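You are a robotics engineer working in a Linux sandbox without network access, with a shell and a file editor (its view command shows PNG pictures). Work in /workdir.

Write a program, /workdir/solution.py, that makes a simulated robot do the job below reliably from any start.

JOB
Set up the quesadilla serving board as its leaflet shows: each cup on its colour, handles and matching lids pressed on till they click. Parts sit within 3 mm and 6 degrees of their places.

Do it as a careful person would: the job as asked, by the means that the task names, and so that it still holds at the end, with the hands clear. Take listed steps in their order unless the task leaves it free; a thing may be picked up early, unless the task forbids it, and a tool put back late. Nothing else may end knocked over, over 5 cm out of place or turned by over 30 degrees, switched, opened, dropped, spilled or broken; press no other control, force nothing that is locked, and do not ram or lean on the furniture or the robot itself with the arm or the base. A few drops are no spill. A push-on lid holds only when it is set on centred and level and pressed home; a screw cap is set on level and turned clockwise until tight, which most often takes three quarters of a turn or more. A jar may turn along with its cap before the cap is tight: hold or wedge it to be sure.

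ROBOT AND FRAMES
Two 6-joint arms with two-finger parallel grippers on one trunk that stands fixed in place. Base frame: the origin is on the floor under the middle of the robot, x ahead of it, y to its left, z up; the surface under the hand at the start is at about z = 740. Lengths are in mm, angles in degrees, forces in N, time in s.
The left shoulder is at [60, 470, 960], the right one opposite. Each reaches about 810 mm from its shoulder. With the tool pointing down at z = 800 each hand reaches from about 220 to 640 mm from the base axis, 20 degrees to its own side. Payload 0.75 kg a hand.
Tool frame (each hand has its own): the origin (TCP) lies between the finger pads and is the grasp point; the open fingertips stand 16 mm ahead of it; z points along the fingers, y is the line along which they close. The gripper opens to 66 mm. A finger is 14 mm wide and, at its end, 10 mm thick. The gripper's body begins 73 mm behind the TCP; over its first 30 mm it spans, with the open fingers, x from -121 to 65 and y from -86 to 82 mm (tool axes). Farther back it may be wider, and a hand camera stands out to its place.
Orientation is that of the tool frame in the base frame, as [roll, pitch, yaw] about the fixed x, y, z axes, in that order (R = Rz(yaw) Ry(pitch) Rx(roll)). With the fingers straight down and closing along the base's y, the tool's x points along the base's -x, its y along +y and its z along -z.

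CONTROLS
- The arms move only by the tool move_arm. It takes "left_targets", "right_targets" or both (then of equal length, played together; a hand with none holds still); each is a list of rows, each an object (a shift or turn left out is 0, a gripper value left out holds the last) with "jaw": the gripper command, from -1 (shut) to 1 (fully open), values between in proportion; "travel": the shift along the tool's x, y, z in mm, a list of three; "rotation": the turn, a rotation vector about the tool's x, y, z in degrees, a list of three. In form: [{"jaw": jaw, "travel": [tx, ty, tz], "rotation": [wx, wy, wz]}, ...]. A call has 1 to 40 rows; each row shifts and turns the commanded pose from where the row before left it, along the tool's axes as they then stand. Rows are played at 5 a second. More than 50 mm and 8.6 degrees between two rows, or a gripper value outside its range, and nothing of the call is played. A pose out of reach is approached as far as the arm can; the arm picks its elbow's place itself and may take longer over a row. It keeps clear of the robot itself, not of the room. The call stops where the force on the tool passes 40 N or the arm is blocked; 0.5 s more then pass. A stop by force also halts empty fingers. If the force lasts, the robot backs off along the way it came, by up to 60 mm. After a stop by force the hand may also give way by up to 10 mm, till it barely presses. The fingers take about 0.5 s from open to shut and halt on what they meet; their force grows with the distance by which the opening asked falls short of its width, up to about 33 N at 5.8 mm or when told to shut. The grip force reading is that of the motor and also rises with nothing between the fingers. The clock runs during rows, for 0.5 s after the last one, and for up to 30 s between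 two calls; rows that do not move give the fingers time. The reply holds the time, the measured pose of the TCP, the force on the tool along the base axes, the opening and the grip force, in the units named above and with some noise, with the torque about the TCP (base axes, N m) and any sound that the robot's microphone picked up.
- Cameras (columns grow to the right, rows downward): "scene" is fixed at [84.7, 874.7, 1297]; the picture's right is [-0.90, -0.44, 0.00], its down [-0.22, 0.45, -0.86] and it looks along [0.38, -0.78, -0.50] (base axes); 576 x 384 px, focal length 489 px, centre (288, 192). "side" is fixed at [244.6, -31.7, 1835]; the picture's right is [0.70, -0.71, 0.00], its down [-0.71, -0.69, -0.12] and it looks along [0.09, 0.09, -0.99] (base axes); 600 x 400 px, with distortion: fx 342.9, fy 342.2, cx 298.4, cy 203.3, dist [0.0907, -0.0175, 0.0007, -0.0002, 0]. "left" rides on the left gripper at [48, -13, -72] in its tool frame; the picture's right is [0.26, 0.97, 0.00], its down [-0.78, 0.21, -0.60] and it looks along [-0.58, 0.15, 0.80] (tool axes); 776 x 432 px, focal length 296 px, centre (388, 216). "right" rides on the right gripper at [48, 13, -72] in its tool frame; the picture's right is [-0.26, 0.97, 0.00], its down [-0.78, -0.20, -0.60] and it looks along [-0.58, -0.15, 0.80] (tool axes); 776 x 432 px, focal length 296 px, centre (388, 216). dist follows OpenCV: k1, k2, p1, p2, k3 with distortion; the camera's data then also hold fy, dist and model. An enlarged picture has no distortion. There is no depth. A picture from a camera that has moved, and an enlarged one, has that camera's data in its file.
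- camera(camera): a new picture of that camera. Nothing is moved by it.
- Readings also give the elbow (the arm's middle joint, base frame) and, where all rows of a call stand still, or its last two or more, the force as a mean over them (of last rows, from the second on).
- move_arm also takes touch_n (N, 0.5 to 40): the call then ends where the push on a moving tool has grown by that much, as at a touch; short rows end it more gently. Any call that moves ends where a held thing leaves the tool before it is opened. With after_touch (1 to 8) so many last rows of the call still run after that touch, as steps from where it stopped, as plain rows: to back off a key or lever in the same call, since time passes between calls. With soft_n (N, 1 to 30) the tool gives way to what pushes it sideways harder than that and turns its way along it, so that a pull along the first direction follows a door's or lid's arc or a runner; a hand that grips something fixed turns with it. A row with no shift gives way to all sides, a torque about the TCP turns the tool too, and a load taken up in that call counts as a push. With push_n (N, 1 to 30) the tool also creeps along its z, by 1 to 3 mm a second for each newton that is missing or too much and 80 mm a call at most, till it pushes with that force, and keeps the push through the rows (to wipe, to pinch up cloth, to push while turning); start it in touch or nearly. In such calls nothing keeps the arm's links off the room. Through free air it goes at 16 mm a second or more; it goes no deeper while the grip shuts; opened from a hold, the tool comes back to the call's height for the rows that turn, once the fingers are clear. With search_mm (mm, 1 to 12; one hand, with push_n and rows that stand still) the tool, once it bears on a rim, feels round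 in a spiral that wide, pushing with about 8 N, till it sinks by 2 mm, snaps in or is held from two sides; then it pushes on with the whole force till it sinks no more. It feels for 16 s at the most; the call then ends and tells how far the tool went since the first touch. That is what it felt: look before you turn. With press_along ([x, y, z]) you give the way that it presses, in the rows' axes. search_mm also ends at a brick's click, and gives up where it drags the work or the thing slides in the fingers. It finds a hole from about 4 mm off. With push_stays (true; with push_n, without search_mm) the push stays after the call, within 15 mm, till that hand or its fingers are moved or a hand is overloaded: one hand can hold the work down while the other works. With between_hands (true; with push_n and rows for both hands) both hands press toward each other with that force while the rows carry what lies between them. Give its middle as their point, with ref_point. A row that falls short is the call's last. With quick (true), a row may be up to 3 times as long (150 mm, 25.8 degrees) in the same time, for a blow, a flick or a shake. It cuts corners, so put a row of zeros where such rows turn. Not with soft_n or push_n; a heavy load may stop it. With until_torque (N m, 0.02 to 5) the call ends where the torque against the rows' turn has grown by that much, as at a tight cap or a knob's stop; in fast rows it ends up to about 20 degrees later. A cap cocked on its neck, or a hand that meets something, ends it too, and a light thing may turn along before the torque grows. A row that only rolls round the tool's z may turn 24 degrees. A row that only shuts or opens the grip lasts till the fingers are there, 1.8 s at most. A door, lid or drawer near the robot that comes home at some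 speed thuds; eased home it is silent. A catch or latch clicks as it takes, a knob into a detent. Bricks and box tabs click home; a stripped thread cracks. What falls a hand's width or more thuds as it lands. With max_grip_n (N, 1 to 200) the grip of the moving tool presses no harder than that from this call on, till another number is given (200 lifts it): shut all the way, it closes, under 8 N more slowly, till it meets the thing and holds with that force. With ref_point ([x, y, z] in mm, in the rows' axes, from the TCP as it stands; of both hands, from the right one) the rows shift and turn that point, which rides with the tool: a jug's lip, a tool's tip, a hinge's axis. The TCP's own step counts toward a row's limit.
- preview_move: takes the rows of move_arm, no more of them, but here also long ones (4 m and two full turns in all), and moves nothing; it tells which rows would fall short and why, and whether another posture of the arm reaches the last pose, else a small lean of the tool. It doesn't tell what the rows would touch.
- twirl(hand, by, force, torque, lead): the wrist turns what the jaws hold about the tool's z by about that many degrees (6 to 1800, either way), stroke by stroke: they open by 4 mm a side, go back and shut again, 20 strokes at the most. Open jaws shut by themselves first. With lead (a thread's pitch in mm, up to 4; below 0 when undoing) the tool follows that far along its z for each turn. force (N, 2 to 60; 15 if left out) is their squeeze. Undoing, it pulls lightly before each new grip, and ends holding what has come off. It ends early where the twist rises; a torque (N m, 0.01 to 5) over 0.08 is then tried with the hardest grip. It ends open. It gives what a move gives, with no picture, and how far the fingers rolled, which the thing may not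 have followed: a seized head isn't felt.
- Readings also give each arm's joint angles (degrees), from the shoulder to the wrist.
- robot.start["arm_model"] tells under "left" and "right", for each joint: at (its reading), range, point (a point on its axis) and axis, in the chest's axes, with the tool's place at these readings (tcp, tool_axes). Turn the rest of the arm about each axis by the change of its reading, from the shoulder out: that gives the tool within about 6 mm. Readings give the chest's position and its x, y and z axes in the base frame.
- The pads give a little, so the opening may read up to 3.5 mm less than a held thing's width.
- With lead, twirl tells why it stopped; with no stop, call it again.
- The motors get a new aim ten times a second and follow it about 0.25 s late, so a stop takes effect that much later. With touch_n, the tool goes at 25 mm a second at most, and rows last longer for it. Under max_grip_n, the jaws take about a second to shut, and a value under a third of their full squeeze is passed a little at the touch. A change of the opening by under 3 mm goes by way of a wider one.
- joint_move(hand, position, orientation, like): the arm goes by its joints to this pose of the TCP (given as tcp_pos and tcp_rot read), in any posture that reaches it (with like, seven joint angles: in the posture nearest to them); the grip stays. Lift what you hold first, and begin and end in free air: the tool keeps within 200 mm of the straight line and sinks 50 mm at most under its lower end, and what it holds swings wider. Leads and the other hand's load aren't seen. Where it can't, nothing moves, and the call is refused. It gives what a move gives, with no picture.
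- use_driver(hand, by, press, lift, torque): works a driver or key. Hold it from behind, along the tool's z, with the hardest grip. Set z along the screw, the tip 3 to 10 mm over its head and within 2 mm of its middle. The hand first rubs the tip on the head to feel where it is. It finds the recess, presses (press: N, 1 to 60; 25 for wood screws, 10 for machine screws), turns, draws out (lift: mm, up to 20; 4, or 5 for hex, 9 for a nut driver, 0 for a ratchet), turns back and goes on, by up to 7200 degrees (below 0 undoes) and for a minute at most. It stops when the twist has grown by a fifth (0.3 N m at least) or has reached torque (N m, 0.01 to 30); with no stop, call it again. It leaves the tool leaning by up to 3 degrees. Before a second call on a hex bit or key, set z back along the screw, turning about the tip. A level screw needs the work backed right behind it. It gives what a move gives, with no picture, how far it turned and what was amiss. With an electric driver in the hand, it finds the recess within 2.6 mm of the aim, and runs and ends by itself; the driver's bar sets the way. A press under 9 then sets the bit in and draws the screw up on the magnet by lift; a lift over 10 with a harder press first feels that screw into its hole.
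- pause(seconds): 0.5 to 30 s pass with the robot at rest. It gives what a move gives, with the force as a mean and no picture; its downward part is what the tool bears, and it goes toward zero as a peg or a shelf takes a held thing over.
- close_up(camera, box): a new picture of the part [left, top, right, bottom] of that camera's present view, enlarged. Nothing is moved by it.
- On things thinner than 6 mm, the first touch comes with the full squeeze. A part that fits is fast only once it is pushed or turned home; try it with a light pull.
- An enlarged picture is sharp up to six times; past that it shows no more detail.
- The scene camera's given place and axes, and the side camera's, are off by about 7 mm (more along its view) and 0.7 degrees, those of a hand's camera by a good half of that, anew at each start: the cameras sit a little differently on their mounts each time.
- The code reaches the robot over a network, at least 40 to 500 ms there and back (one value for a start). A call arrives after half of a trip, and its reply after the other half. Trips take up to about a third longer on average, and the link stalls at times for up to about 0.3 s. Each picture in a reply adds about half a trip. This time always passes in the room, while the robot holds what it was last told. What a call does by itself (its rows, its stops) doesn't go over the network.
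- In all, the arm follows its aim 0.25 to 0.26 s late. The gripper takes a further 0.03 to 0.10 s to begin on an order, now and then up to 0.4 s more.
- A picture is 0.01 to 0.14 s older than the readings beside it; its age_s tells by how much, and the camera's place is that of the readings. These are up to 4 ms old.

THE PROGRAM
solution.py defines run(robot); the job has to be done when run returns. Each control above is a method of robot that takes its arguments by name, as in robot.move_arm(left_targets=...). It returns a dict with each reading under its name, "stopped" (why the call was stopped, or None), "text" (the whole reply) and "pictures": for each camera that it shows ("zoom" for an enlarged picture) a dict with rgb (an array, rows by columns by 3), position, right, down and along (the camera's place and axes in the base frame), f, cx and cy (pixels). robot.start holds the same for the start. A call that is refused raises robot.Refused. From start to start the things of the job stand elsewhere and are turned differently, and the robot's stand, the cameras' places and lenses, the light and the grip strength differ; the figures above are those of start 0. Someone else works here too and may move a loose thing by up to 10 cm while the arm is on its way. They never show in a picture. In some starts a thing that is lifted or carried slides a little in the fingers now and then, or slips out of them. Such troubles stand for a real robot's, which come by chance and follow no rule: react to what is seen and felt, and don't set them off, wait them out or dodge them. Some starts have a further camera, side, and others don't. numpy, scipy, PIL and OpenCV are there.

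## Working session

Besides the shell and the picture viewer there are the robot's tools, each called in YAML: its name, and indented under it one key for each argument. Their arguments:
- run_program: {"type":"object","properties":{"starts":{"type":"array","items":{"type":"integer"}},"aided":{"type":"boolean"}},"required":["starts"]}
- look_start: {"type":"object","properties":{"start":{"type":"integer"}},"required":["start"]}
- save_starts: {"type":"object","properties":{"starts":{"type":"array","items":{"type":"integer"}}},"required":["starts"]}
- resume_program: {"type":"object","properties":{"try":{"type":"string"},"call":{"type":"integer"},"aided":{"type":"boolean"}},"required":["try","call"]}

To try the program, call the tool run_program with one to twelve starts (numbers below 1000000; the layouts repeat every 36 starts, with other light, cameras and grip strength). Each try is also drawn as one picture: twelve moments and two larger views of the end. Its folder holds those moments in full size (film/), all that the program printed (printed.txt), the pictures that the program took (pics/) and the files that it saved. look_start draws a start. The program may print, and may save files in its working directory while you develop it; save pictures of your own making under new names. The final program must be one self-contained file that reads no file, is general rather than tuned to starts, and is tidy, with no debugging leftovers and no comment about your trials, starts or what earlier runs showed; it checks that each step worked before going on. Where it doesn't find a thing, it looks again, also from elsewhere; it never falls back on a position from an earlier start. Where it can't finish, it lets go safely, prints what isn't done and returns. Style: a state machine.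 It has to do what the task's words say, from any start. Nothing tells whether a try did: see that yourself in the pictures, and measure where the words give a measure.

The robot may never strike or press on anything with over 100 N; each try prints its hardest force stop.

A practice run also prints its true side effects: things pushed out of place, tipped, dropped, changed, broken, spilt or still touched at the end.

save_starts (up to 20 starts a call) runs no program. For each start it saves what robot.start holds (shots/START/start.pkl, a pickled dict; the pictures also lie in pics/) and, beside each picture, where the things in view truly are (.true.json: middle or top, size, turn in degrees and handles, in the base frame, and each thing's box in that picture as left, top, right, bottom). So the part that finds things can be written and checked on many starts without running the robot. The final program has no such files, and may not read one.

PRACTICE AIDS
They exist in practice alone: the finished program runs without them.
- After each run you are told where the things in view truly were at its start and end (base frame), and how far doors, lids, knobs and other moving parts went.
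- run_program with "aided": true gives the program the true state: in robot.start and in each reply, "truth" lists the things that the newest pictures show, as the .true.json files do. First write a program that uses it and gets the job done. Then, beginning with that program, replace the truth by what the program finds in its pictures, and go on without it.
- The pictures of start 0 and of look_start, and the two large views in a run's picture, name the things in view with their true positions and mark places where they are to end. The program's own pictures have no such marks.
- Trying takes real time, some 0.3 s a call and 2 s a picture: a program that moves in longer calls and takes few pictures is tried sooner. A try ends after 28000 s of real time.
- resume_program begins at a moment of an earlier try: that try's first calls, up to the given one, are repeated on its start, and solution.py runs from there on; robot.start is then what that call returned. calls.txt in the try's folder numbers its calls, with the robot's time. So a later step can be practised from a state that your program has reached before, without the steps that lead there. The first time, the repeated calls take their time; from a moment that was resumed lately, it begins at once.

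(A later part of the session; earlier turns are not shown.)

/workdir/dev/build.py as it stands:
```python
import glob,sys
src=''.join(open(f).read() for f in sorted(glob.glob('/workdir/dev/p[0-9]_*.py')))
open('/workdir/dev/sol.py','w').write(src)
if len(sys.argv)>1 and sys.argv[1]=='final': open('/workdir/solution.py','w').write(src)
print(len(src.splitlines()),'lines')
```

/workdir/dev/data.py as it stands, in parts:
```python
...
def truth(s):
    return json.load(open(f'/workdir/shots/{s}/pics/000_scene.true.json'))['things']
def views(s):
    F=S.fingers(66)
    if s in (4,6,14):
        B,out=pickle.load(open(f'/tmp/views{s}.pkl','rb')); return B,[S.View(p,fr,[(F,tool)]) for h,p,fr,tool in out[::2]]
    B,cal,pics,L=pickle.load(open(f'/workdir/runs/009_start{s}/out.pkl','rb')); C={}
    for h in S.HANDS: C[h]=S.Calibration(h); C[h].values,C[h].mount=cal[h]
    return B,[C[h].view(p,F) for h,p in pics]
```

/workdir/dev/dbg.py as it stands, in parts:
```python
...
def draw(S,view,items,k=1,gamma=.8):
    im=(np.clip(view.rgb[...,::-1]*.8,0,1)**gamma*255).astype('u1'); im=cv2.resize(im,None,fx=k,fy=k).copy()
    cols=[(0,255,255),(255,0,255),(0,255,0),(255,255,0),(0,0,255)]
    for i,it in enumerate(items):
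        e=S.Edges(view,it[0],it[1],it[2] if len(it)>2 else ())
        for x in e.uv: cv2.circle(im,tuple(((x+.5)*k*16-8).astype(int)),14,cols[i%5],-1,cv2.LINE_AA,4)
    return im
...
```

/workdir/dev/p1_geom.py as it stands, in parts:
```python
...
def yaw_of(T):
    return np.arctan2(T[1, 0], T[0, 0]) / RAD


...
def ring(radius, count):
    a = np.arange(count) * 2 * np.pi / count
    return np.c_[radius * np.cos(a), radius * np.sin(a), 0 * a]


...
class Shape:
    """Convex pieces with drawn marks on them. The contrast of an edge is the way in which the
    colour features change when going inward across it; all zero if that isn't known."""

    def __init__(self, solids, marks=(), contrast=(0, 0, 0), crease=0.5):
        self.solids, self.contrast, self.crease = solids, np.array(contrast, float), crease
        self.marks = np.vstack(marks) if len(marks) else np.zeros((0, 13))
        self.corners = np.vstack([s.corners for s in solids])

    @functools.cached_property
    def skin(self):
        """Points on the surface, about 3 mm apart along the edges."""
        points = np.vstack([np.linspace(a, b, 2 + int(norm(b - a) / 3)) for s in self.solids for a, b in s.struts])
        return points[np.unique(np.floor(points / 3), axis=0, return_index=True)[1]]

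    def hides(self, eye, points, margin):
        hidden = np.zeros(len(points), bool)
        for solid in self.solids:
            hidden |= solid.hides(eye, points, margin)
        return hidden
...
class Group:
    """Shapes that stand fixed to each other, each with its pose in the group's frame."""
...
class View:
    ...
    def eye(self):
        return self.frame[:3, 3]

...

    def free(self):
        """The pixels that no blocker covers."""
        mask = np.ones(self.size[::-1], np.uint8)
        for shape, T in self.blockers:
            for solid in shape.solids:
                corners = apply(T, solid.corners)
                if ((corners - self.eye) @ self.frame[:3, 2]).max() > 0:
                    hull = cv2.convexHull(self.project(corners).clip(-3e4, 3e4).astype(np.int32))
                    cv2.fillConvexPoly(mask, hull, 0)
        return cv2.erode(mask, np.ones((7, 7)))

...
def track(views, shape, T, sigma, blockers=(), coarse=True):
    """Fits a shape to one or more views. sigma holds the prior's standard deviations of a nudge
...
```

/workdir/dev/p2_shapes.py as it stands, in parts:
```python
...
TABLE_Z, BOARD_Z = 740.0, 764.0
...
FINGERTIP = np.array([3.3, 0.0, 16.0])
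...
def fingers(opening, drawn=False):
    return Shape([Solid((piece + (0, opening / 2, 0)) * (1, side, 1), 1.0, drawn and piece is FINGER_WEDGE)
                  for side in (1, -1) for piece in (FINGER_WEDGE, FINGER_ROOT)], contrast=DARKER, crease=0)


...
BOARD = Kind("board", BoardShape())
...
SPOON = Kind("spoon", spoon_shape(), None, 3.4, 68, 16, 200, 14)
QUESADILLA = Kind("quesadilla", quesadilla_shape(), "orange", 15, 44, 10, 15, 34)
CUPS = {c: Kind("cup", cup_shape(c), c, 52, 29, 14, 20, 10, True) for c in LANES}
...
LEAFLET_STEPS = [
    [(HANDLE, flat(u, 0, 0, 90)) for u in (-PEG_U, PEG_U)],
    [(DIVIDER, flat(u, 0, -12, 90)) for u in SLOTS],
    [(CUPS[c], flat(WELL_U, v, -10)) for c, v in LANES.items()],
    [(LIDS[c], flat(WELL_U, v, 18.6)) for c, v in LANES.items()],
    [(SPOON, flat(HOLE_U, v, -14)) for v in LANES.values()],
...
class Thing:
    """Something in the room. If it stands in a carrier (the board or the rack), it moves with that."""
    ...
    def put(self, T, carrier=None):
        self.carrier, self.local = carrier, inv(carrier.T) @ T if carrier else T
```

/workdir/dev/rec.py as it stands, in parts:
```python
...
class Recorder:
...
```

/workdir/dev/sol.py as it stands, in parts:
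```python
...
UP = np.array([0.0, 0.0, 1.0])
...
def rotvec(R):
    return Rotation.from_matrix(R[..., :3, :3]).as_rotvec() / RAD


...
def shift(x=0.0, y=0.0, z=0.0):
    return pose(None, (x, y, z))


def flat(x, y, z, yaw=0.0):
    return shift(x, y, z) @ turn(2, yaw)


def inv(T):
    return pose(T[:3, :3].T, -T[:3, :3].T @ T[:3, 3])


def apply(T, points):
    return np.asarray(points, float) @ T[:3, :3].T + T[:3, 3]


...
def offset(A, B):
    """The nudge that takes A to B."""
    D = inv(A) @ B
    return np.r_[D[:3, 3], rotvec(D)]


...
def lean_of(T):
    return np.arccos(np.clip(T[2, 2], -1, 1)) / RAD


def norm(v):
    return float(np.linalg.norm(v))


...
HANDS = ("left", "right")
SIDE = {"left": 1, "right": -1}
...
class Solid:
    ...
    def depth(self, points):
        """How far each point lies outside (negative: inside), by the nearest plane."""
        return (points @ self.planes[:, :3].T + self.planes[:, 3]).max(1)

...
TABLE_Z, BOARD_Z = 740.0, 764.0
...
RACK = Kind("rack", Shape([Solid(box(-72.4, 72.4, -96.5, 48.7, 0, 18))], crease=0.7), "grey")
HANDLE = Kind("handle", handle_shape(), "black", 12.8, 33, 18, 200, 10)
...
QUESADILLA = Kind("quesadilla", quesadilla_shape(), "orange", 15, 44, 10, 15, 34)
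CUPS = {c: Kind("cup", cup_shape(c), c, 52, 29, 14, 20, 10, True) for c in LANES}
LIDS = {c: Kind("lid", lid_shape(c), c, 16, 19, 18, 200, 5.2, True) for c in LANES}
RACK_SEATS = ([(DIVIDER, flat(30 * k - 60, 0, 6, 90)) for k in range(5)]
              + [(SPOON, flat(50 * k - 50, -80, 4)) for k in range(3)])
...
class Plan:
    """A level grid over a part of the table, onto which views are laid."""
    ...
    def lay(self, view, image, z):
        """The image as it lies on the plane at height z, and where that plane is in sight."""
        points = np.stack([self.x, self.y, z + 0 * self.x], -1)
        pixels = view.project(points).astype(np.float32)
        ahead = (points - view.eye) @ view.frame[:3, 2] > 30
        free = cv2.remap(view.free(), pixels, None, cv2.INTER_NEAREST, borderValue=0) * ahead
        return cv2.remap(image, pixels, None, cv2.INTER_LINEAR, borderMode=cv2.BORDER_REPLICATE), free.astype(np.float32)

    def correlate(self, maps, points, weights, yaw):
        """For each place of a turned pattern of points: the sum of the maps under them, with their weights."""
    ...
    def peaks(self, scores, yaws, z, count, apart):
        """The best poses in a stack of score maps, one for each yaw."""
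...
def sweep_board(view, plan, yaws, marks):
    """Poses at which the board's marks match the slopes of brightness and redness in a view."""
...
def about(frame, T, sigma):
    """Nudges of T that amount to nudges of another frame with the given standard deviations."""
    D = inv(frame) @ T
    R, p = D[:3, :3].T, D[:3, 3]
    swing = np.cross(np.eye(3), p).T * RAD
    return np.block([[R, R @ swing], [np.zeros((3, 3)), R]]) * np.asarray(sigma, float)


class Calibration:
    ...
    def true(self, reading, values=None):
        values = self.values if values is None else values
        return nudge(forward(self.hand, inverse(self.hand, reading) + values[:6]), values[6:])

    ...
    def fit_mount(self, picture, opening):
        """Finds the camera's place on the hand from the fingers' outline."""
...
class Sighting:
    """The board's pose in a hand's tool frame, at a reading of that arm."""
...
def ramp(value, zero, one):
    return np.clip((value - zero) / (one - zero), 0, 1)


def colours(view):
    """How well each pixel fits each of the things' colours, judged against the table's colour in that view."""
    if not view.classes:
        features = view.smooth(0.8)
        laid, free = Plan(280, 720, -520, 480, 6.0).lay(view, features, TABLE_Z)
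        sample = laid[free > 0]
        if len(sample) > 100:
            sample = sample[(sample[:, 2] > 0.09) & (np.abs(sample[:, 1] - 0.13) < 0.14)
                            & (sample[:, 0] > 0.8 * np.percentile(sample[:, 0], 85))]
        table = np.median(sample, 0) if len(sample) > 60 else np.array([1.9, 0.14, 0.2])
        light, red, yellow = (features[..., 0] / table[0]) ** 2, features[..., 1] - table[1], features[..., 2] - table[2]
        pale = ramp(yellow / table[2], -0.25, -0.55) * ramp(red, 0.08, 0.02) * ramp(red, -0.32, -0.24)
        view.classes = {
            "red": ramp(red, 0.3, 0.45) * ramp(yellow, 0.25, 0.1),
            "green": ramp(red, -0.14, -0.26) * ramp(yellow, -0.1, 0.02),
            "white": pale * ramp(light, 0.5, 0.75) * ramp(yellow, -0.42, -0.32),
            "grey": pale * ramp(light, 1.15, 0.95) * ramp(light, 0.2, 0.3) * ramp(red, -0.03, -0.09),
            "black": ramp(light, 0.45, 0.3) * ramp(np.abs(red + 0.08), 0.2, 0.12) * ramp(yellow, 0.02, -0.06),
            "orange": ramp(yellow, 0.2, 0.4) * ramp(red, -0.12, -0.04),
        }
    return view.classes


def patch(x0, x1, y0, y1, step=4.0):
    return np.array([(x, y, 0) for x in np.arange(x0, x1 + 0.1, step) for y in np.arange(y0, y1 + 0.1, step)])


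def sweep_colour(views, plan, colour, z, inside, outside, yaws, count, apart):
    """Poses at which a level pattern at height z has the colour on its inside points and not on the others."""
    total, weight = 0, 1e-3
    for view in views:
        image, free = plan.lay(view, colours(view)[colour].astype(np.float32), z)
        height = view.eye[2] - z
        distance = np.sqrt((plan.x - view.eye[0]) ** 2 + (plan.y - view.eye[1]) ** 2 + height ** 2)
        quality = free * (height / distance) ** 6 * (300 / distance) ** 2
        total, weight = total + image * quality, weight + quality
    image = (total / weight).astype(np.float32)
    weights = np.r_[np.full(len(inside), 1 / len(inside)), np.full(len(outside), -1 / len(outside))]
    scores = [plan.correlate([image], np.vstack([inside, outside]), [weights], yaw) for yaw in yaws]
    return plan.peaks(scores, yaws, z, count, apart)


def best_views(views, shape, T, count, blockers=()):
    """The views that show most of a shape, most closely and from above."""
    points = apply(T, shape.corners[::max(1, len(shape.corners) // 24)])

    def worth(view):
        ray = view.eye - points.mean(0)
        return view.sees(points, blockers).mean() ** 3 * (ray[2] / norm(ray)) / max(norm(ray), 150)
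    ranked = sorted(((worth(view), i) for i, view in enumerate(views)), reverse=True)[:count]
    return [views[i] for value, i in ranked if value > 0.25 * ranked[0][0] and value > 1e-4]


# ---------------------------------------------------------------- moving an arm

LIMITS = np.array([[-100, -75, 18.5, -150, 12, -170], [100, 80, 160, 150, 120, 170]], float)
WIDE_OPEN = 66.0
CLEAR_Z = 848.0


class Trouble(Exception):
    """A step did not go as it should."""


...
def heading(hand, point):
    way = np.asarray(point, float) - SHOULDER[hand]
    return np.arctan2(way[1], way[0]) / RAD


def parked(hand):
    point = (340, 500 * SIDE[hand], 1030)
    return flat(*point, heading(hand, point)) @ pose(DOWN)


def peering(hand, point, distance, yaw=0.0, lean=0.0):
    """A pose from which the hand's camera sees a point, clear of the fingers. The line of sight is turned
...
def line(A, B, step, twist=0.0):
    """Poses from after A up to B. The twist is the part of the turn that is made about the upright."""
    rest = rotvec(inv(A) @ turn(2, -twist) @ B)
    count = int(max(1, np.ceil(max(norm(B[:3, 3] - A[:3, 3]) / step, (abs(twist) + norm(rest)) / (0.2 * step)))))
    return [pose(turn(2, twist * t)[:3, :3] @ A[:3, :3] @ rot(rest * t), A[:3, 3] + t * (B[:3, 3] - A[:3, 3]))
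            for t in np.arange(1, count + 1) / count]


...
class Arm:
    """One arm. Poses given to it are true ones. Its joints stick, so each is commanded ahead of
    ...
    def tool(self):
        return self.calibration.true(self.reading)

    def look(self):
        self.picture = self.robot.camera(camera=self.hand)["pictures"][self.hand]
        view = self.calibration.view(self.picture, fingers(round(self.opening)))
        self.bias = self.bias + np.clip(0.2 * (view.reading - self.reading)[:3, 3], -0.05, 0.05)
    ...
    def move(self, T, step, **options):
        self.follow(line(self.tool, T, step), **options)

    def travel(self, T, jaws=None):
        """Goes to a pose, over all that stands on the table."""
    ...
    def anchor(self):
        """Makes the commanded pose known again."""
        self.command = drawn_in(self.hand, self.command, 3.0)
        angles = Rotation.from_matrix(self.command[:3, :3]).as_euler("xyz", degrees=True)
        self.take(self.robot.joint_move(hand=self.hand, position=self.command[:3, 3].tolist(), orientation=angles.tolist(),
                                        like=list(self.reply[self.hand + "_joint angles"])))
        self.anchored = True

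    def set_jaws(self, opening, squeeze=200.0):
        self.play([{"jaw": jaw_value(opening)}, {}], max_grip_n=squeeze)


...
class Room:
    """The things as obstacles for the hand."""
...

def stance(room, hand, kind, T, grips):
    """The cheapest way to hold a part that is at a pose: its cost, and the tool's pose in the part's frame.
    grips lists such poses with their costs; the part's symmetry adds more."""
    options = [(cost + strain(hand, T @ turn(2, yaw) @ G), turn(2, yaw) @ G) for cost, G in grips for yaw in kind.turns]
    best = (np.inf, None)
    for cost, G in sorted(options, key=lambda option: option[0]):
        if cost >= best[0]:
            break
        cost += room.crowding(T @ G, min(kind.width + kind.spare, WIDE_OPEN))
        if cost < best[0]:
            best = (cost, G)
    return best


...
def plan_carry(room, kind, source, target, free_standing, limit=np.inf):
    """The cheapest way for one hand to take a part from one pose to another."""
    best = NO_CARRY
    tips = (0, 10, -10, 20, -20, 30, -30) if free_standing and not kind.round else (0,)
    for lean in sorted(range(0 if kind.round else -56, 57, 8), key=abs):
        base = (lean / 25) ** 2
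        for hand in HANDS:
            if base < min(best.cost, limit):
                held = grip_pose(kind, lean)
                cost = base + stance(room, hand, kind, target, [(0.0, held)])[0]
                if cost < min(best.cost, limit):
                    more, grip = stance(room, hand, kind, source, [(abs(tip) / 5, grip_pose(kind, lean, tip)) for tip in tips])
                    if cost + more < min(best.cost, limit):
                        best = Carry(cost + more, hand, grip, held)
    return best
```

View /tmp/m.png

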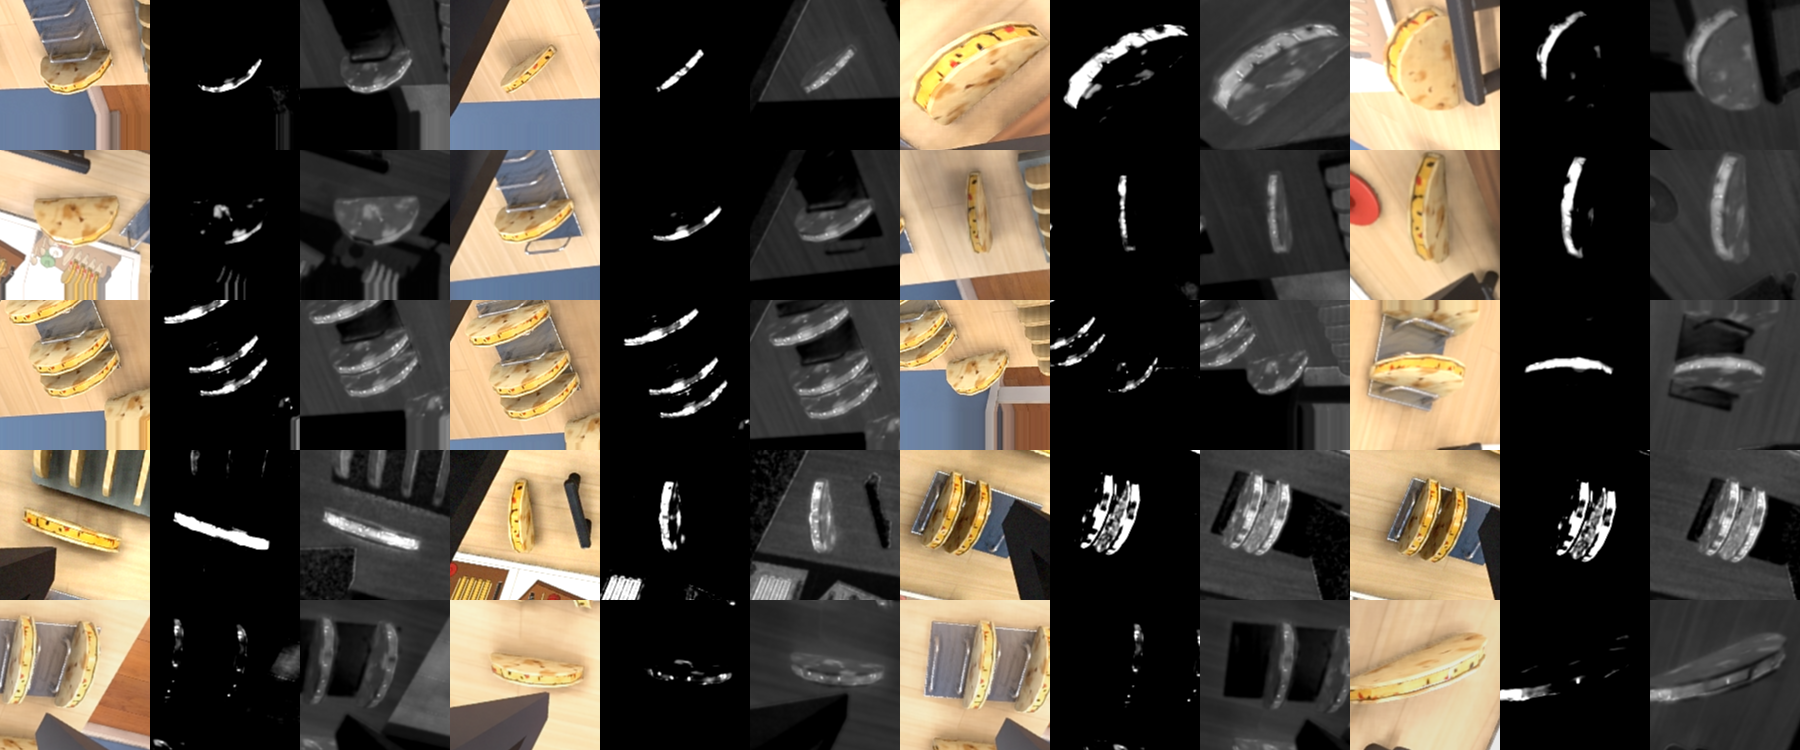

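```bash
cd /workdir/dev; python - <<'E'
s=open('p1_geom.py').read()
s=s.replace('''    def free(self):
        """The pixels''','''    @functools.cached_property
    def free(self):
        """The pixels''')
open('p1_geom.py','w').write(s)
s=open('p3_seeing.py').read()
s=s.replace('view.free()','view.free')
s=s.replace('"orange": ramp(yellow, 0.2, 0.4) * ramp(red, -0.12, -0.04),','"orange": ramp(yellow / table[2], 0.6, 1.5) * ramp(red, -0.12, -0.04) * ramp(light, 0.25, 0.45),')
a=s.index('def patch('); b=s.index('def best_views(')
s=s[:a]+'''def patch(x0, x1, y0, y1, step=4.0):
    return np.array([(x, y, 0) for x in np.arange(x0, x1 + 0.1, step) for y in np.arange(y0, y1 + 0.1, step)])


def bar(x0, x1, y):
    """Points along both sides of a part, from x0 to x1 on either end."""
    return np.array([(x * sx, y * sy, 0) for x in np.arange(x0, x1 + 0.1, 3) for sx in (1, -1) for sy in (1, -1)])


DISC = np.vstack([ring(6, 6), ring(13, 12), ring(20, 18)])
# For each sort of thing: the yaws to try, and level layers (height, points with its colour, points without).
PATTERNS = {
    "cup": ((0,), [(28, DISC, ring(35, 30))]),
    "lid": ((0,), [(9, DISC, ring(33, 30))]),
    "handle": (range(0, 180, 8), [(35, bar(0, 45, 2), np.vstack([bar(0, 45, 17), bar(60, 66, 2)]))]),
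    "quesadilla": (range(0, 180, 8), [(50, bar(0, 20, 1.5), bar(0, 20, 13)), (40, bar(28, 38, 1.5), bar(28, 38, 13)),
                                      (24, bar(44, 50, 1.5), bar(60, 66, 1.5))]),
    "rack": (range(0, 360, 6), [(18, np.vstack([patch(-66, 66, -92, -48), bar(66, 69, 0), bar(66, 69, 20)]),
                                 np.vstack([patch(-70, 70, -108, -104), patch(80, 84, -95, 45), patch(-84, -80, -95, 45),
                                            patch(-70, 70, 56, 60)]))]),
}


def mosaic(views, plan, colour, z):
    """How well the colour fits each cell of a level plane, by the views that see it best."""
    total, weight = 0, 1e-3
    for view in views:
        image, free = plan.lay(view, colours(view)[colour].astype(np.float32), z)
        height = view.eye[2] - z
        distance = np.sqrt((plan.x - view.eye[0]) ** 2 + (plan.y - view.eye[1]) ** 2 + height ** 2)
        quality = free * (height / distance) ** 4 * (300 / distance) ** 2
        total, weight = total + image * quality, weight + quality
    return (total / weight).astype(np.float32)


def sweep_colour(views, plan, kind, count, floor=TABLE_Z):
    """The poses at which a thing's colour pattern fits best, with their scores."""
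    yaws, layers = PATTERNS[kind.name]
    scores = 0
    for z, inside, outside in layers:
        image = mosaic(views, plan, kind.colour, floor + z)
        weights = np.r_[np.full(len(inside), 1 / len(inside)), np.full(len(outside), -1 / len(outside))] / len(layers)
        scores = scores + np.array([plan.correlate([image], np.vstack([inside, outside]), [weights], yaw) for yaw in yaws])
    return plan.peaks(scores, yaws, floor, count, 20)


'''+s[b:]
open('p3_seeing.py','w').write(s)
E
python build.py
cat > /tmp/a.py <<'E'
import sys,time; sys.path.insert(0,'/workdir/dev')
from sol import *; import data, dbg, sol as S
np.set_printoptions(suppress=True,precision=0,linewidth=200)
RK=Group([(RACK.shape,np.eye(4))]+[(k.shape,L) for k,L in RACK_SEATS])
for s in (4,6,14,9,13):
    B,V=data.views(s); t0=time.time()
    print('start',s,[(t['centre'][:2],(t['yaw']+90)%180) for t in data.truth(s) if t['name']=='toasted quesadilla'])
    plan=Plan(220,780,B[1,3]-520,B[1,3]+440,3.)
    for kind,n in [(QUESADILLA,7),(HANDLE,4),(RACK,2)]+[(k,3) for k in list(CUPS.values())+list(LIDS.values())]:
        o=[]
        for sc,T in sweep_colour(V,plan,kind,n):
            if sc<.12: continue
            sh=RK if kind is RACK else kind.shape
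            vs=best_views(V,sh,T,3)
            if not vs: continue
            f=track(vs,sh,T,[5,5,2.5 if kind is QUESADILLA else 1,0,0,0 if kind.round else 5])
            o.append('%.2f/%.2f (%.0f,%.0f,%.0f%s)'%(sc,f.support,*f.T[:3,3]-(0,0,740),'' if kind.round else ',%.0f'%(yaw_of(f.T)%180)))
        print('  ',kind.title,' '.join(o))
    print(time.time()-t0)
E
python /tmp/a.py
```

```text
1012 lines
start 4 [([523.0, 439.0], 2.0), ([696.0, 416.0], 21.0), ([531.0, 234.0], 89.0), ([656.0, 228.0], 83.0)]
   quesadilla 0.62/0.40 (535,231,0,87) 0.60/0.39 (685,407,-0,31) 0.48/0.62 (530,441,2,5) 0.47/0.31 (532,241,1,100) 0.46/0.31 (495,431,-1,41) 0.43/0.25 (663,396,-1,38) 0.42/0.58 (703,415,-1,22)
   handle 0.83/0.95 (614,-217,0,23) 0.74/0.87 (598,171,1,88) 0.63/0.97 (614,-216,0,23) 0.57/0.89 (598,171,1,88)
   rack 0.71/0.24 (468,385,0,90) 0.69/0.19 (585,333,0,58)
   red cup 0.77/0.25 (496,-200,-1) 0.73/0.73 (574,65,-1) 0.49/0.69 (574,65,-1)
   white cup 0.93/0.50 (422,-125,1) 0.79/0.17 (563,-89,-1) 0.67/0.17 (759,276,0)
   green cup 0.84/0.19 (411,-221,-1) 0.69/0.64 (300,-121,-1) 0.38/0.19 (409,-210,0)
   red lid 0.91/0.88 (508,-242,-0) 0.54/0.34 (594,54,1) 0.42/0.88 (508,-243,-1)
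   white lid 0.91/0.75 (591,-112,1) 0.69/0.29 (329,-392,1) 0.67/0.27 (469,-393,1)
   green lid 0.84/0.81 (413,-265,-0) 0.51/0.81 (413,-266,-1) 0.42/0.32 (290,-150,0)
10.993542671203613
start 6 [([648.0, 121.0], 121.0), ([645.0, 284.0], 178.0), ([491.0, 287.0], 83.0), ([563.0, -66.0], 63.0)]
   quesadilla 0.73/0.48 (489,285,-1,83) 0.62/0.45 (560,-68,-1,62) 0.56/0.30 (484,262,-1,72) 0.56/0.54 (645,285,-0,179) 0.46/0.26 (609,279,-0,30) 0.40/0.48 (491,289,-4,83) 0.38/0.24 (474,234,-3,70)
   handle 0.82/0.84 (624,-349,0,167) 0.74/0.94 (542,53,1,90) 0.64/0.81 (622,-346,1,166) 0.61/0.85 (626,-352,-1,167)
   rack 0.77/0.64 (377,294,0,90) 0.75/0.25 (225,292,0,91)
   red cup 0.77/0.17 (606,-90,-1) 0.76/0.63 (480,-230,-1) 0.39/0.62 (480,-230,-1)
   white cup 0.82/0.18 (390,-321,-1) 0.71/0.40 (292,-345,-1) 0.61/0.18 (743,210,-1)
   green cup 0.81/0.12 (394,-233,0) 0.71/0.65 (307,-210,-2) 0.46/0.13 (394,-237,0)
   red lid 0.88/0.76 (637,-96,-0) 0.51/0.24 (503,-238,1) 0.37/0.30 (483,-230,-0)
   white lid 0.86/0.66 (400,-357,0) 0.71/0.38 (461,-494,1) 0.62/0.21 (550,-504,1)
   green lid 0.99/0.75 (398,-237,0) 0.42/0.25 (307,-231,0) 0.41/0.27 (300,-248,0)
10.025202751159668
start 14 [([581.0, 306.0], 4.0), ([584.0, 273.0], 4.0), ([518.0, 373.0], 12.0), ([589.0, 205.0], 4.0)]
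   quesadilla 0.61/0.53 (592,209,2,8) 0.52/0.52 (586,279,1,12) 0.49/0.53 (597,210,2,5) 0.48/0.30 (564,203,-2,26) 0.48/0.46 (586,310,2,8) 0.43/0.29 (555,303,-0,41) 0.41/0.32 (553,267,-2,35)
   handle 0.81/0.83 (646,126,1,34) 0.71/0.37 (620,118,-0,33) 0.69/0.82 (648,127,-0,34) 0.58/0.25 (607,112,0,31)
   rack 0.73/0.65 (382,278,0,95) 0.72/0.10 (320,-286,-0,92)
   red cup 0.56/0.45 (416,-201,-1) 0.42/0.26 (581,-320,-1) 0.35/0.15 (472,71,0)
   white cup 0.82/0.17 (429,-289,-1) 0.75/0.44 (538,-269,-1) 0.68/0.20 (766,151,1)
   green cup 0.85/0.13 (608,30,-0) 0.68/0.63 (326,-217,-0) 0.39/0.63 (326,-217,-1)
   red lid 0.53/0.80 (607,-366,1) 0.40/0.14 (477,81,0) 0.34/0.32 (429,-224,-0)
   white lid 0.82/0.63 (438,-322,1) 0.64/0.26 (337,-491,1) 0.63/0.15 (757,152,-0)
   green lid 0.98/0.81 (631,28,0) 0.46/0.24 (322,-254,1) 0.38/0.11 (330,76,0)
10.460808992385864
start 9 [([504.0, 329.0], 86.0), ([664.0, 73.0], 12.0), ([616.0, 294.0], 175.0), ([614.0, 260.0], 175.0)]
   quesadilla 0.81/0.54 (509,322,-0,85) 0.63/0.38 (657,63,-2,8) 0.60/0.58 (622,289,0,176) 0.57/0.65 (619,254,1,175) 0.54/0.33 (506,297,-1,79) 0.54/0.48 (510,329,-1,86) 0.37/0.55 (609,254,3,0)
   handle 0.93/0.87 (637,134,-0,21) 0.80/0.94 (633,-136,0,95) 0.77/0.85 (636,134,-0,21) 0.68/0.87 (637,134,-1,21)
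   rack 0.81/0.71 (428,354,-1,88) 0.73/0.24 (288,357,0,89)
   red cup 0.84/0.18 (573,-319,0) 0.70/0.50 (473,-161,-1) 0.42/0.20 (568,-309,0)
   white cup 0.97/0.56 (723,-187,0) 0.81/0.16 (376,-300,0) 0.74/0.17 (769,-451,0)
   green cup 0.80/0.19 (478,-280,-1) 0.64/0.71 (392,-213,-1) 0.50/0.21 (478,-284,0)
   red lid 0.99/0.84 (578,-322,-1) 0.57/0.31 (478,-163,0) 0.37/0.85 (578,-322,-0)
   white lid 0.99/0.77 (376,-304,1) 0.75/0.37 (746,-189,0) 0.74/0.18 (370,-451,-0)
   green lid 1.00/0.83 (480,-291,-1) 0.48/0.34 (396,-225,1) 0.40/0.22 (505,-11,0)
8.709552764892578
start 13 [([539.0, 336.0], 10.0), ([664.0, 303.0], 96.0), ([551.0, 269.0], 10.0), ([580.0, 57.0], 26.0)]
   quesadilla 0.51/0.45 (660,306,-1,95) 0.46/0.51 (578,59,-1,25) 0.37/0.33 (657,293,2,83) 0.37/0.55 (552,275,-1,9) 0.37/0.34 (662,316,-4,109) 0.30/0.53 (537,341,-1,11) 0.28/0.23 (729,-170,0,177)
   handle 0.62/0.79 (574,143,-1,178) 0.61/0.60 (577,-47,-1,78) 0.49/0.06 (234,24,-0,95) 0.47/0.60 (577,-47,-1,78)
   rack 0.83/0.15 (720,362,0,0) 0.76/0.14 (699,363,0,179)
   red cup 0.82/0.27 (521,-211,-1) 0.82/0.38 (625,-151,1) 0.40/0.27 (521,-211,-0)
   white cup 0.98/0.53 (423,-235,0) 0.84/0.24 (319,-325,-1) 0.60/0.17 (321,-491,1)
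   green cup 0.83/0.23 (518,-330,-0) 0.54/0.50 (316,-219,-1) 0.42/0.20 (511,-312,0)
   red lid 0.98/0.59 (528,-216,0) 0.66/0.40 (635,-151,0) 0.32/0.58 (528,-216,0)
   white lid 0.99/0.53 (317,-322,1) 0.77/0.23 (426,-242,0) 0.55/0.16 (471,-493,-0)
   green lid 0.99/0.64 (519,-325,0) 0.41/0.25 (316,-230,0) 0.39/0.24 (458,-24,0)
8.976383209228516
```

```bash
cd /workdir/dev; cat > p6_world.py <<'E'


# ---------------------------------------------------------------- what is known of the table

def upright(T, z):
    return flat(T[0, 3], T[1, 3], z, yaw_of(T))


def apart(A, B):
    return norm((A - B)[:2, 3])


class World:
    """The board, the rack and the parts, as far as they have been found."""

    def __init__(self):
        self.board, self.rack, self.parts = None, None, []

    def things(self, *left_out):
        return [thing for thing in [self.board, self.rack] + self.parts if thing and thing not in left_out]

    def fit(self, views, thing, T, sigma, coarse=True):
        """Fits a thing, together with all that stands in it, from the pose T on."""
        riders = [part for part in self.parts if part.carrier is thing]
        shape = Group([(thing.kind.shape, np.eye(4))] + [(part.kind.shape, part.local) for part in riders])
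        blockers = [(other.kind.shape, other.T) for other in self.things(thing, *riders) if apart(other.T, T) < 260]
        return track(views, shape, T, sigma, blockers, coarse)

    def fit_standing(self, view, thing, shifted, turned):
        """Fits a thing that stands on the table, allowing for what the calibration leaves."""
        T = upright(thing.T, BOARD_Z if thing is self.board else TABLE_Z)
        own = np.diag([shifted, shifted, 2.5 * (thing.kind is QUESADILLA), 0, 0, 0 if thing.kind.round else turned])
        spread = np.hstack([own, about(view.tool, T, [0, 0, 0.9, 0.2, 0.2, 0])])
        return self.fit([view], thing, T, spread[:, spread.any(0)])

    def spot(self, views, plan, kind, count):
        """The likeliest things of a kind in the views, each with its merit, best first."""
        found = []
        for score, T in sweep_colour(views, plan, kind, count):
            shape = Group([(RACK.shape, np.eye(4))] + [(k.shape, L) for k, L in RACK_SEATS]) if kind is RACK else kind.shape
            near = best_views(views, shape, T, 3) if score > 0.15 else []
            if near:
                fit = track(near, shape, T, [5, 5, 2.5 if kind is QUESADILLA else 1, 0, 0, 0 if kind.round else 5])
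                found.append((fit.support * min(1.0, 0.4 + score), fit.T))
        return sorted(found, key=lambda item: -item[0])

    def is_free(self, kind, T):
        """Whether a thing at this pose would keep clear of the known ones."""
        core = apply(T, 0.6 * kind.shape.corners + 0.4 * kind.shape.corners.mean(0))
        return not any(solid.depth(apply(inv(thing.T), core)).min() < 0
                       for thing in self.things() for solid in thing.kind.shape.solids)
E
cat > p7_job.py <<'E'


# ---------------------------------------------------------------- the job

class Job:
    def __init__(self, robot):
        self.robot, self.world = robot, World()
        self.arms = {hand: Arm(robot, hand) for hand in HANDS}
        self.arm = None

    def use(self, hand):
        """Makes room for one arm by parking the other."""
        if self.arm and self.arm.hand != hand:
            self.arm.travel(parked(self.arm.hand))
        self.arm = self.arms[hand]
        return self.arm

    def peer(self, point, distance, yaw=0.0, lean=0.0):
        T = peering(self.arm.hand, point, distance, yaw, lean)
        if T is None:
            return None
        self.arm.travel(T, None if self.arm.load else WIDE_OPEN)
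        return self.arm.look()

    def calibrate(self):
        for hand in HANDS:
            self.arms[hand].anchor()
        self.use("right")
        board, sightings, self.views = None, [], []
        for hand in HANDS:
            arm, side = self.use(hand), SIDE[hand]
            self.peer((400, 40 * side, BOARD_Z) if board is None else board[:3, 3], 320, 45 * side, 14)
            arm.calibration.fit_mount(arm.picture, round(arm.opening))
            view = arm.calibration.view(arm.picture, fingers(round(arm.opening)))
            if board is None:
                board = sweep_board(view, Plan(200, 640, -340, 340, 3.0), np.arange(0, 360, 4), BOARD.shape.marks)[0][1]
            pictures = []
            for n, sight in enumerate((None, (230, -50, 5), (220, 0, 35), (200, 100, 15), (210, 45, 28), (190, 10, 12))):
                if sight:
                    view = self.peer(board[:3, 3], sight[0], sight[1] * side, sight[2])
                    if view is None:
                        continue
                pictures.append(arm.picture)
                fit = track([view], BOARD.shape, board, about(view.tool, board, np.array([8, 8, 8, 2.5, 2.5, 2.5]) * (0.4 if n else 1)))
                if fit.support > 0.6:
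                    sightings.append(Sighting(arm.calibration, view, fit))
                    board, misfit = calibrate([a.calibration for a in self.arms.values()], sightings, board)
            self.views += [arm.calibration.view(picture, fingers(66)) for picture in pictures]
            for x, y, yaw in ((620, 70, 0), (640, 270, 0), (480, 290, 0), (330, 270, 0), (430, 250, 90)):
                point = (x, board[1, 3] + y * side - 40 * (side < 0), TABLE_Z)
                view = self.peer(point, 300, yaw * side - heading(hand, point), 8 * (x > 600))
                self.views += [view] if view else []
        self.world.board = Thing(BOARD, board)

    def survey(self):
        world = self.world
        middle = world.board.T[1, 3]
        plan = Plan(220, 780, middle - 540, middle + 440, 3.0)
        world.rack = Thing(RACK, world.spot(self.views, Plan(240, 640, middle - 540, middle + 440, 3.0), RACK, 4)[0][1])
        world.parts += [Thing(kind, local, world.rack) for kind, local in RACK_SEATS]
        for kind, count in [(HANDLE, 2)] + [(kind, 1) for kind in [*LIDS.values(), *CUPS.values()]] + [(QUESADILLA, 4)]:
            for merit, T in world.spot(self.views, plan, kind, 3 * count + 1):
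                if count and merit > 0.3 and world.is_free(kind, T):
                    world.parts.append(Thing(kind, T))
                    count -= 1

    def refit(self, part, view, shifted, turned):
        thing = part.carrier or part
        fit = self.world.fit_standing(view, thing, shifted, turned)
        if fit.support > 0.3:
            thing.put(fit.T)
        return fit

    def pick(self, part, carry):
        arm, kind = self.use(carry.hand), part.kind
        arm.travel(shift(z=35) @ part.T @ carry.grip @ shift(z=-35), WIDE_OPEN)
        self.refit(part, arm.look(), 5, 4)
        arm.move(shift(z=24) @ part.T @ carry.grip, 14, jaws=kind.width + kind.spare, rest=2)
        self.refit(part, arm.look(), 1.5, 1.2)
        for height, step in ((5, 8), (0, 2.5)):
            arm.move(shift(z=height) @ part.T @ carry.grip, step)
        arm.set_jaws(0, kind.squeeze)
        part.carrier, part.local, arm.load = arm, inv(carry.held) if lean_of(carry.grip @ inv(carry.held)) > 0.1 else inv(carry.grip), part
        A = arm.tool
        arm.follow(line(A, shift(z=15) @ A, 4) + line(shift(z=15) @ A, shift(z=45) @ A, 10))
        self.refit_load(arm.look(), 1.0)

    def refit_load(self, view, scale):
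        part = self.arm.load
        sigma = np.array([2.5, 0.7, 2.5, 2.5, 3.5, 1.5]) * scale
        pad = view.tool @ shift(*FINGERTIP - (0, 0, 5))
        spread = about(pad, part.T, sigma[[0, 1, 2, 3, 4, 5]])
        if part.kind.round:
            spread[5] = 0
        fit = self.world.fit([view], part, part.T, spread)
        if fit.support > 0.3:
            part.put(fit.T, self.arm)
        return fit

    def place(self, seat):
        arm, world = self.arm, self.world
        part, board = arm.load, world.board
        kind = part.kind
        cost, grip = stance(Room(world.things(part)), arm.hand, kind, board.T @ seat, [(0.0, inv(part.local))], True)
        seat = seat @ grip @ part.local

        def above(height):
            return board.T @ shift(z=kind.depth + height) @ seat @ inv(part.local)
        arm.travel(above(28))
        for height in (12, 6):
            view = arm.look()
            self.refit_load(view, 0.6)
            self.refit(board, view, 3 if height == 12 else 1, 2 if height == 12 else 0.6)
            arm.move(above(height), 6)
        for height in (4, 2.5, 1):
            arm.move(above(height), 2)
        arm.look()
        arm.move(above(-3.5), 1.5, learn=False)
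        return above
E
python - <<'E'
s=open('/workdir/dev/p4_arm.py').read()
s=s.replace('''        return self.calibration.true(self.reading)

    def look''','''        return self.calibration.true(self.reading)

    T = tool

    def look''')
open('/workdir/dev/p4_arm.py','w').write(s)
s=open('/workdir/dev/p5_plan.py').read()
s=s.replace('def stance(room, hand, kind, T, grips):','def stance(room, hand, kind, T, grips, leaving):')
s=s.replace('min(kind.width + kind.spare, WIDE_OPEN))','kind.width + kind.spare * (0.6 if leaving else 1))')
s=s.replace('[(0.0, held)])[0]','[(0.0, held)], True)[0]').replace('for tip in tips])','for tip in tips], False)')
open('/workdir/dev/p5_plan.py','w').write(s)
s=open('/workdir/dev/p2_shapes.py').read()
s=s.replace('"orange", 15, 44, 10,','"orange", 15, 46, 10,')
open('/workdir/dev/p2_shapes.py','w').write(s)
E
cat > devlog.py <<'E'
"dev only: logging hooks, applied to the solution's globals"
import numpy as np, cv2, os, dbg, types, time
np.set_printoptions(suppress=True,precision=1,linewidth=220,floatmode='fixed')
def hook(g,robot,pics=True,quiet=False):
    S=types.SimpleNamespace(**g); Arm,World=g['Arm'],g['World']
    os.makedirs('dbg',exist_ok=True); log=open('log.txt','w')
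    def say(*a): print(robot.n,*a,file=log,flush=True)
    g['say']=say
    follow=Arm.follow
    def f(s,poses,*a,**k):
        try: return follow(s,poses,*a,**k)
        finally:
            T=s.tool; W=poses[-1]
            say('move',s.hand[0],len(poses),W[:3,3],'err',T[:3,3]-W[:3,3],S.rotvec(T@S.inv(W)),'F',np.array(s.reply[s.hand+'_contact_force']),'op',s.opening,sound(s.reply))
    Arm.follow=f
    def sound(r):
        t=[l for l in r['text'].split('\n') if not l.startswith(('left_','right_','time_s','chest')) and l.strip()]
        return ' | '.join(t)[:400]
    g['sound']=sound
    play=Arm.play
    def p(s,rows,**k):
        r=play(s,rows,**k)
        if k: say('play',k,s.tool[:3,3],'op',s.opening,'grip',s.reply[s.hand+'_grip_force'],'F',np.array(s.reply[s.hand+'_contact_force']),sound(s.reply))
        return r
    Arm.play=p
    fit=World.fit; cnt=[0]
    def w(s,views,thing,T,sigma,*a,**k):
        r=fit(s,views,thing,T,sigma,*a,**k); cnt[0]+=1
        say('fit',cnt[0],thing.kind.title,'sup %.2f seen %.0f share %.2f'%(r.support,r.seen,r.share),'d',S.offset(T,r.T),'at',r.T[:3,3])
        if pics:
            riders=[p for p in s.parts if p.carrier is thing]
            sh=S.Group([(thing.kind.shape,np.eye(4))]+[(p.kind.shape,p.local) for p in riders])
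            bl=[(o.kind.shape,o.T) for o in s.things(thing,*riders)]
            im=dbg.draw(S,views[0],[(sh,r.T,bl)]); cv2.putText(im,'%d #%d %s %.2f'%(robot.n,cnt[0],thing.kind.title,r.support),(5,425),0,.6,(0,255,0),2)
            cv2.imwrite('dbg/%03d.jpg'%cnt[0],im)
        return r
    World.fit=w
    return say
E
cat > build.py <<'E'
import glob,sys
src=''.join(open(f).read() for f in sorted(glob.glob('/workdir/dev/p[0-9]_*.py')))
open('/workdir/dev/sol.py','w').write(src)
if len(sys.argv)>1:
    foot='' if sys.argv[1]=='final' else '\n\nimport sys; sys.path.insert(0,"/workdir/dev")\n'+open('/workdir/dev/'+sys.argv[1]).read()
    open('/workdir/solution.py','w').write(src+foot)
print(len(src.splitlines()),'lines')
E
cat > x1.py <<'E'
import rec, devlog, traceback
def run(robot):
    robot=rec.Recorder(robot); say=devlog.hook(globals(),robot); J=Job(robot); W=J.world
    J.calibrate(); J.survey()
    for t in W.things(): say(t.kind.title,t.T[:3,3],round(yaw_of(t.T)))
    for si,k in ((0,0),(0,1),(1,4),(1,3),(2,2),(3,2),(4,0)):
      try:
        kind,seat=LEAFLET_STEPS[si][k]; say('=====',kind.title)
        c=[p for p in W.parts if p.kind is kind and p.carrier is not W.board]
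        carry,part=min([(plan_carry(Room(W.things(p)),kind,p.T,W.board.T@seat,p.carrier is None),p) for p in c],key=lambda x:x[0].cost)
        say('plan',carry.cost,carry.hand,180-lean_of(carry.held))
        J.pick(part,carry); above=J.place(seat); a=J.arm
        short=a.tool[2,3]-above(-3.5)[2,3]; say('short',short)
        down=(a.tool[:3,:3].T@-UP).tolist()
        if short>1.8 and kind.name!='lid':
            a.play([{}]*3,push_n=12,search_mm=3,press_along=down)
        elif kind.name in('lid','handle'):
            a.play([{}]*8,push_n=20,press_along=down)
        else:
            a.move(above(-kind.depth-1),3,learn=False)
        say('height',a.tool[2,3]-above(-kind.depth)[2,3]); J.refit_load(a.look(),.6)
        a.set_jaws(kind.width+kind.spare*.6); part.put(part.T,W.board); a.load=None
        A=a.tool; a.follow(line(A,shift(z=25)@A,6)+line(shift(z=25)@A,shift(z=35)@A@shift(z=-35),15),learn=False)
        a.set_jaws(66); v=a.look(); P=part.local; W.parts.remove(part); J.refit(W.board,v,2,1); W.parts.append(part)
        f=W.fit([v],part,part.T,[2,2,2,2,2,0 if kind.round else 2]); part.put(f.T,W.board); say('final',offset(seat,part.local))
      except Exception: say(traceback.format_exc()); break
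    print(robot.n,robot.t)
E
python build.py x1.py
```

```text
1184 lines
```

run_program:
  starts: [9]

```text
start 9: the program ran to its end; ended at 342 s after 185 calls; force stops 0; side effects: none; picture: runs/010_start9/film.png
truly, at the start (base frame, mm): serving board middle [425.0, 54.0, 757.0], turned -90.0 degrees; divider middle [424.0, 418.0, 769.0], turned -91.0 degrees; divider middle [423.0, 388.0, 769.0], turned -91.0 degrees; divider middle [423.0, 358.0, 769.0], turned -91.0 degrees; divider middle [423.0, 328.0, 769.0], turned -91.0 degrees; divider middle [422.0, 298.0, 769.0], turned -91.0 degrees; dip spoon middle [344.0, 409.0, 786.0], turned -91.0 degrees; dip spoon middle [343.0, 359.0, 786.0], turned -91.0 degrees; dip spoon middle [342.0, 309.0, 786.0], turned -91.0 degrees; toasted quesadilla middle [504.0, 329.0, 766.0], turned 176.0 degrees; toasted quesadilla middle [664.0, 73.0, 766.0], turned 102.0 degrees; toasted quesadilla middle [616.0, 294.0, 770.0], turned -95.0 degrees; toasted quesadilla middle [614.0, 260.0, 770.0], turned -95.0 degrees; salsa cup middle [474.0, -155.0, 757.0], turned 87.0 degrees; sour cream cup middle [723.0, -178.0, 757.0], turned 117.0 degrees; guacamole cup middle [393.0, -208.0, 757.0], turned 129.0 degrees
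truly, at the end (base frame, mm): serving board middle [425.0, 54.0, 757.0], turned -90.0 degrees; divider middle [426.0, 50.0, 775.0], turned -89.0 degrees; divider middle [425.0, 79.0, 775.0], turned -89.0 degrees; divider middle [423.0, 357.0, 769.0], turned -91.0 degrees; divider middle [423.0, 328.0, 769.0], turned -91.0 degrees; divider middle [422.0, 298.0, 769.0], turned -91.0 degrees; dip spoon middle [344.0, 409.0, 786.0], turned -91.0 degrees; dip spoon middle [343.0, 359.0, 786.0], turned -91.0 degrees; dip spoon middle [342.0, 308.0, 786.0], turned -91.0 degrees; toasted quesadilla middle [504.0, 329.0, 766.0], turned 176.0 degrees; toasted quesadilla middle [664.0, 73.0, 766.0], turned 102.0 degrees; toasted quesadilla middle [616.0, 294.0, 770.0], turned -95.0 degrees; toasted quesadilla middle [614.0, 260.0, 770.0], turned -95.0 degrees; salsa cup middle [474.0, -155.0, 757.0], turned 87.0 degrees; sour cream cup middle [723.0, -178.0, 757.0], turned 117.0 degrees; guacamole cup middle [489.0, 1.0, 777.0], turned 63.0 degrees
185 273.63082122802734
```

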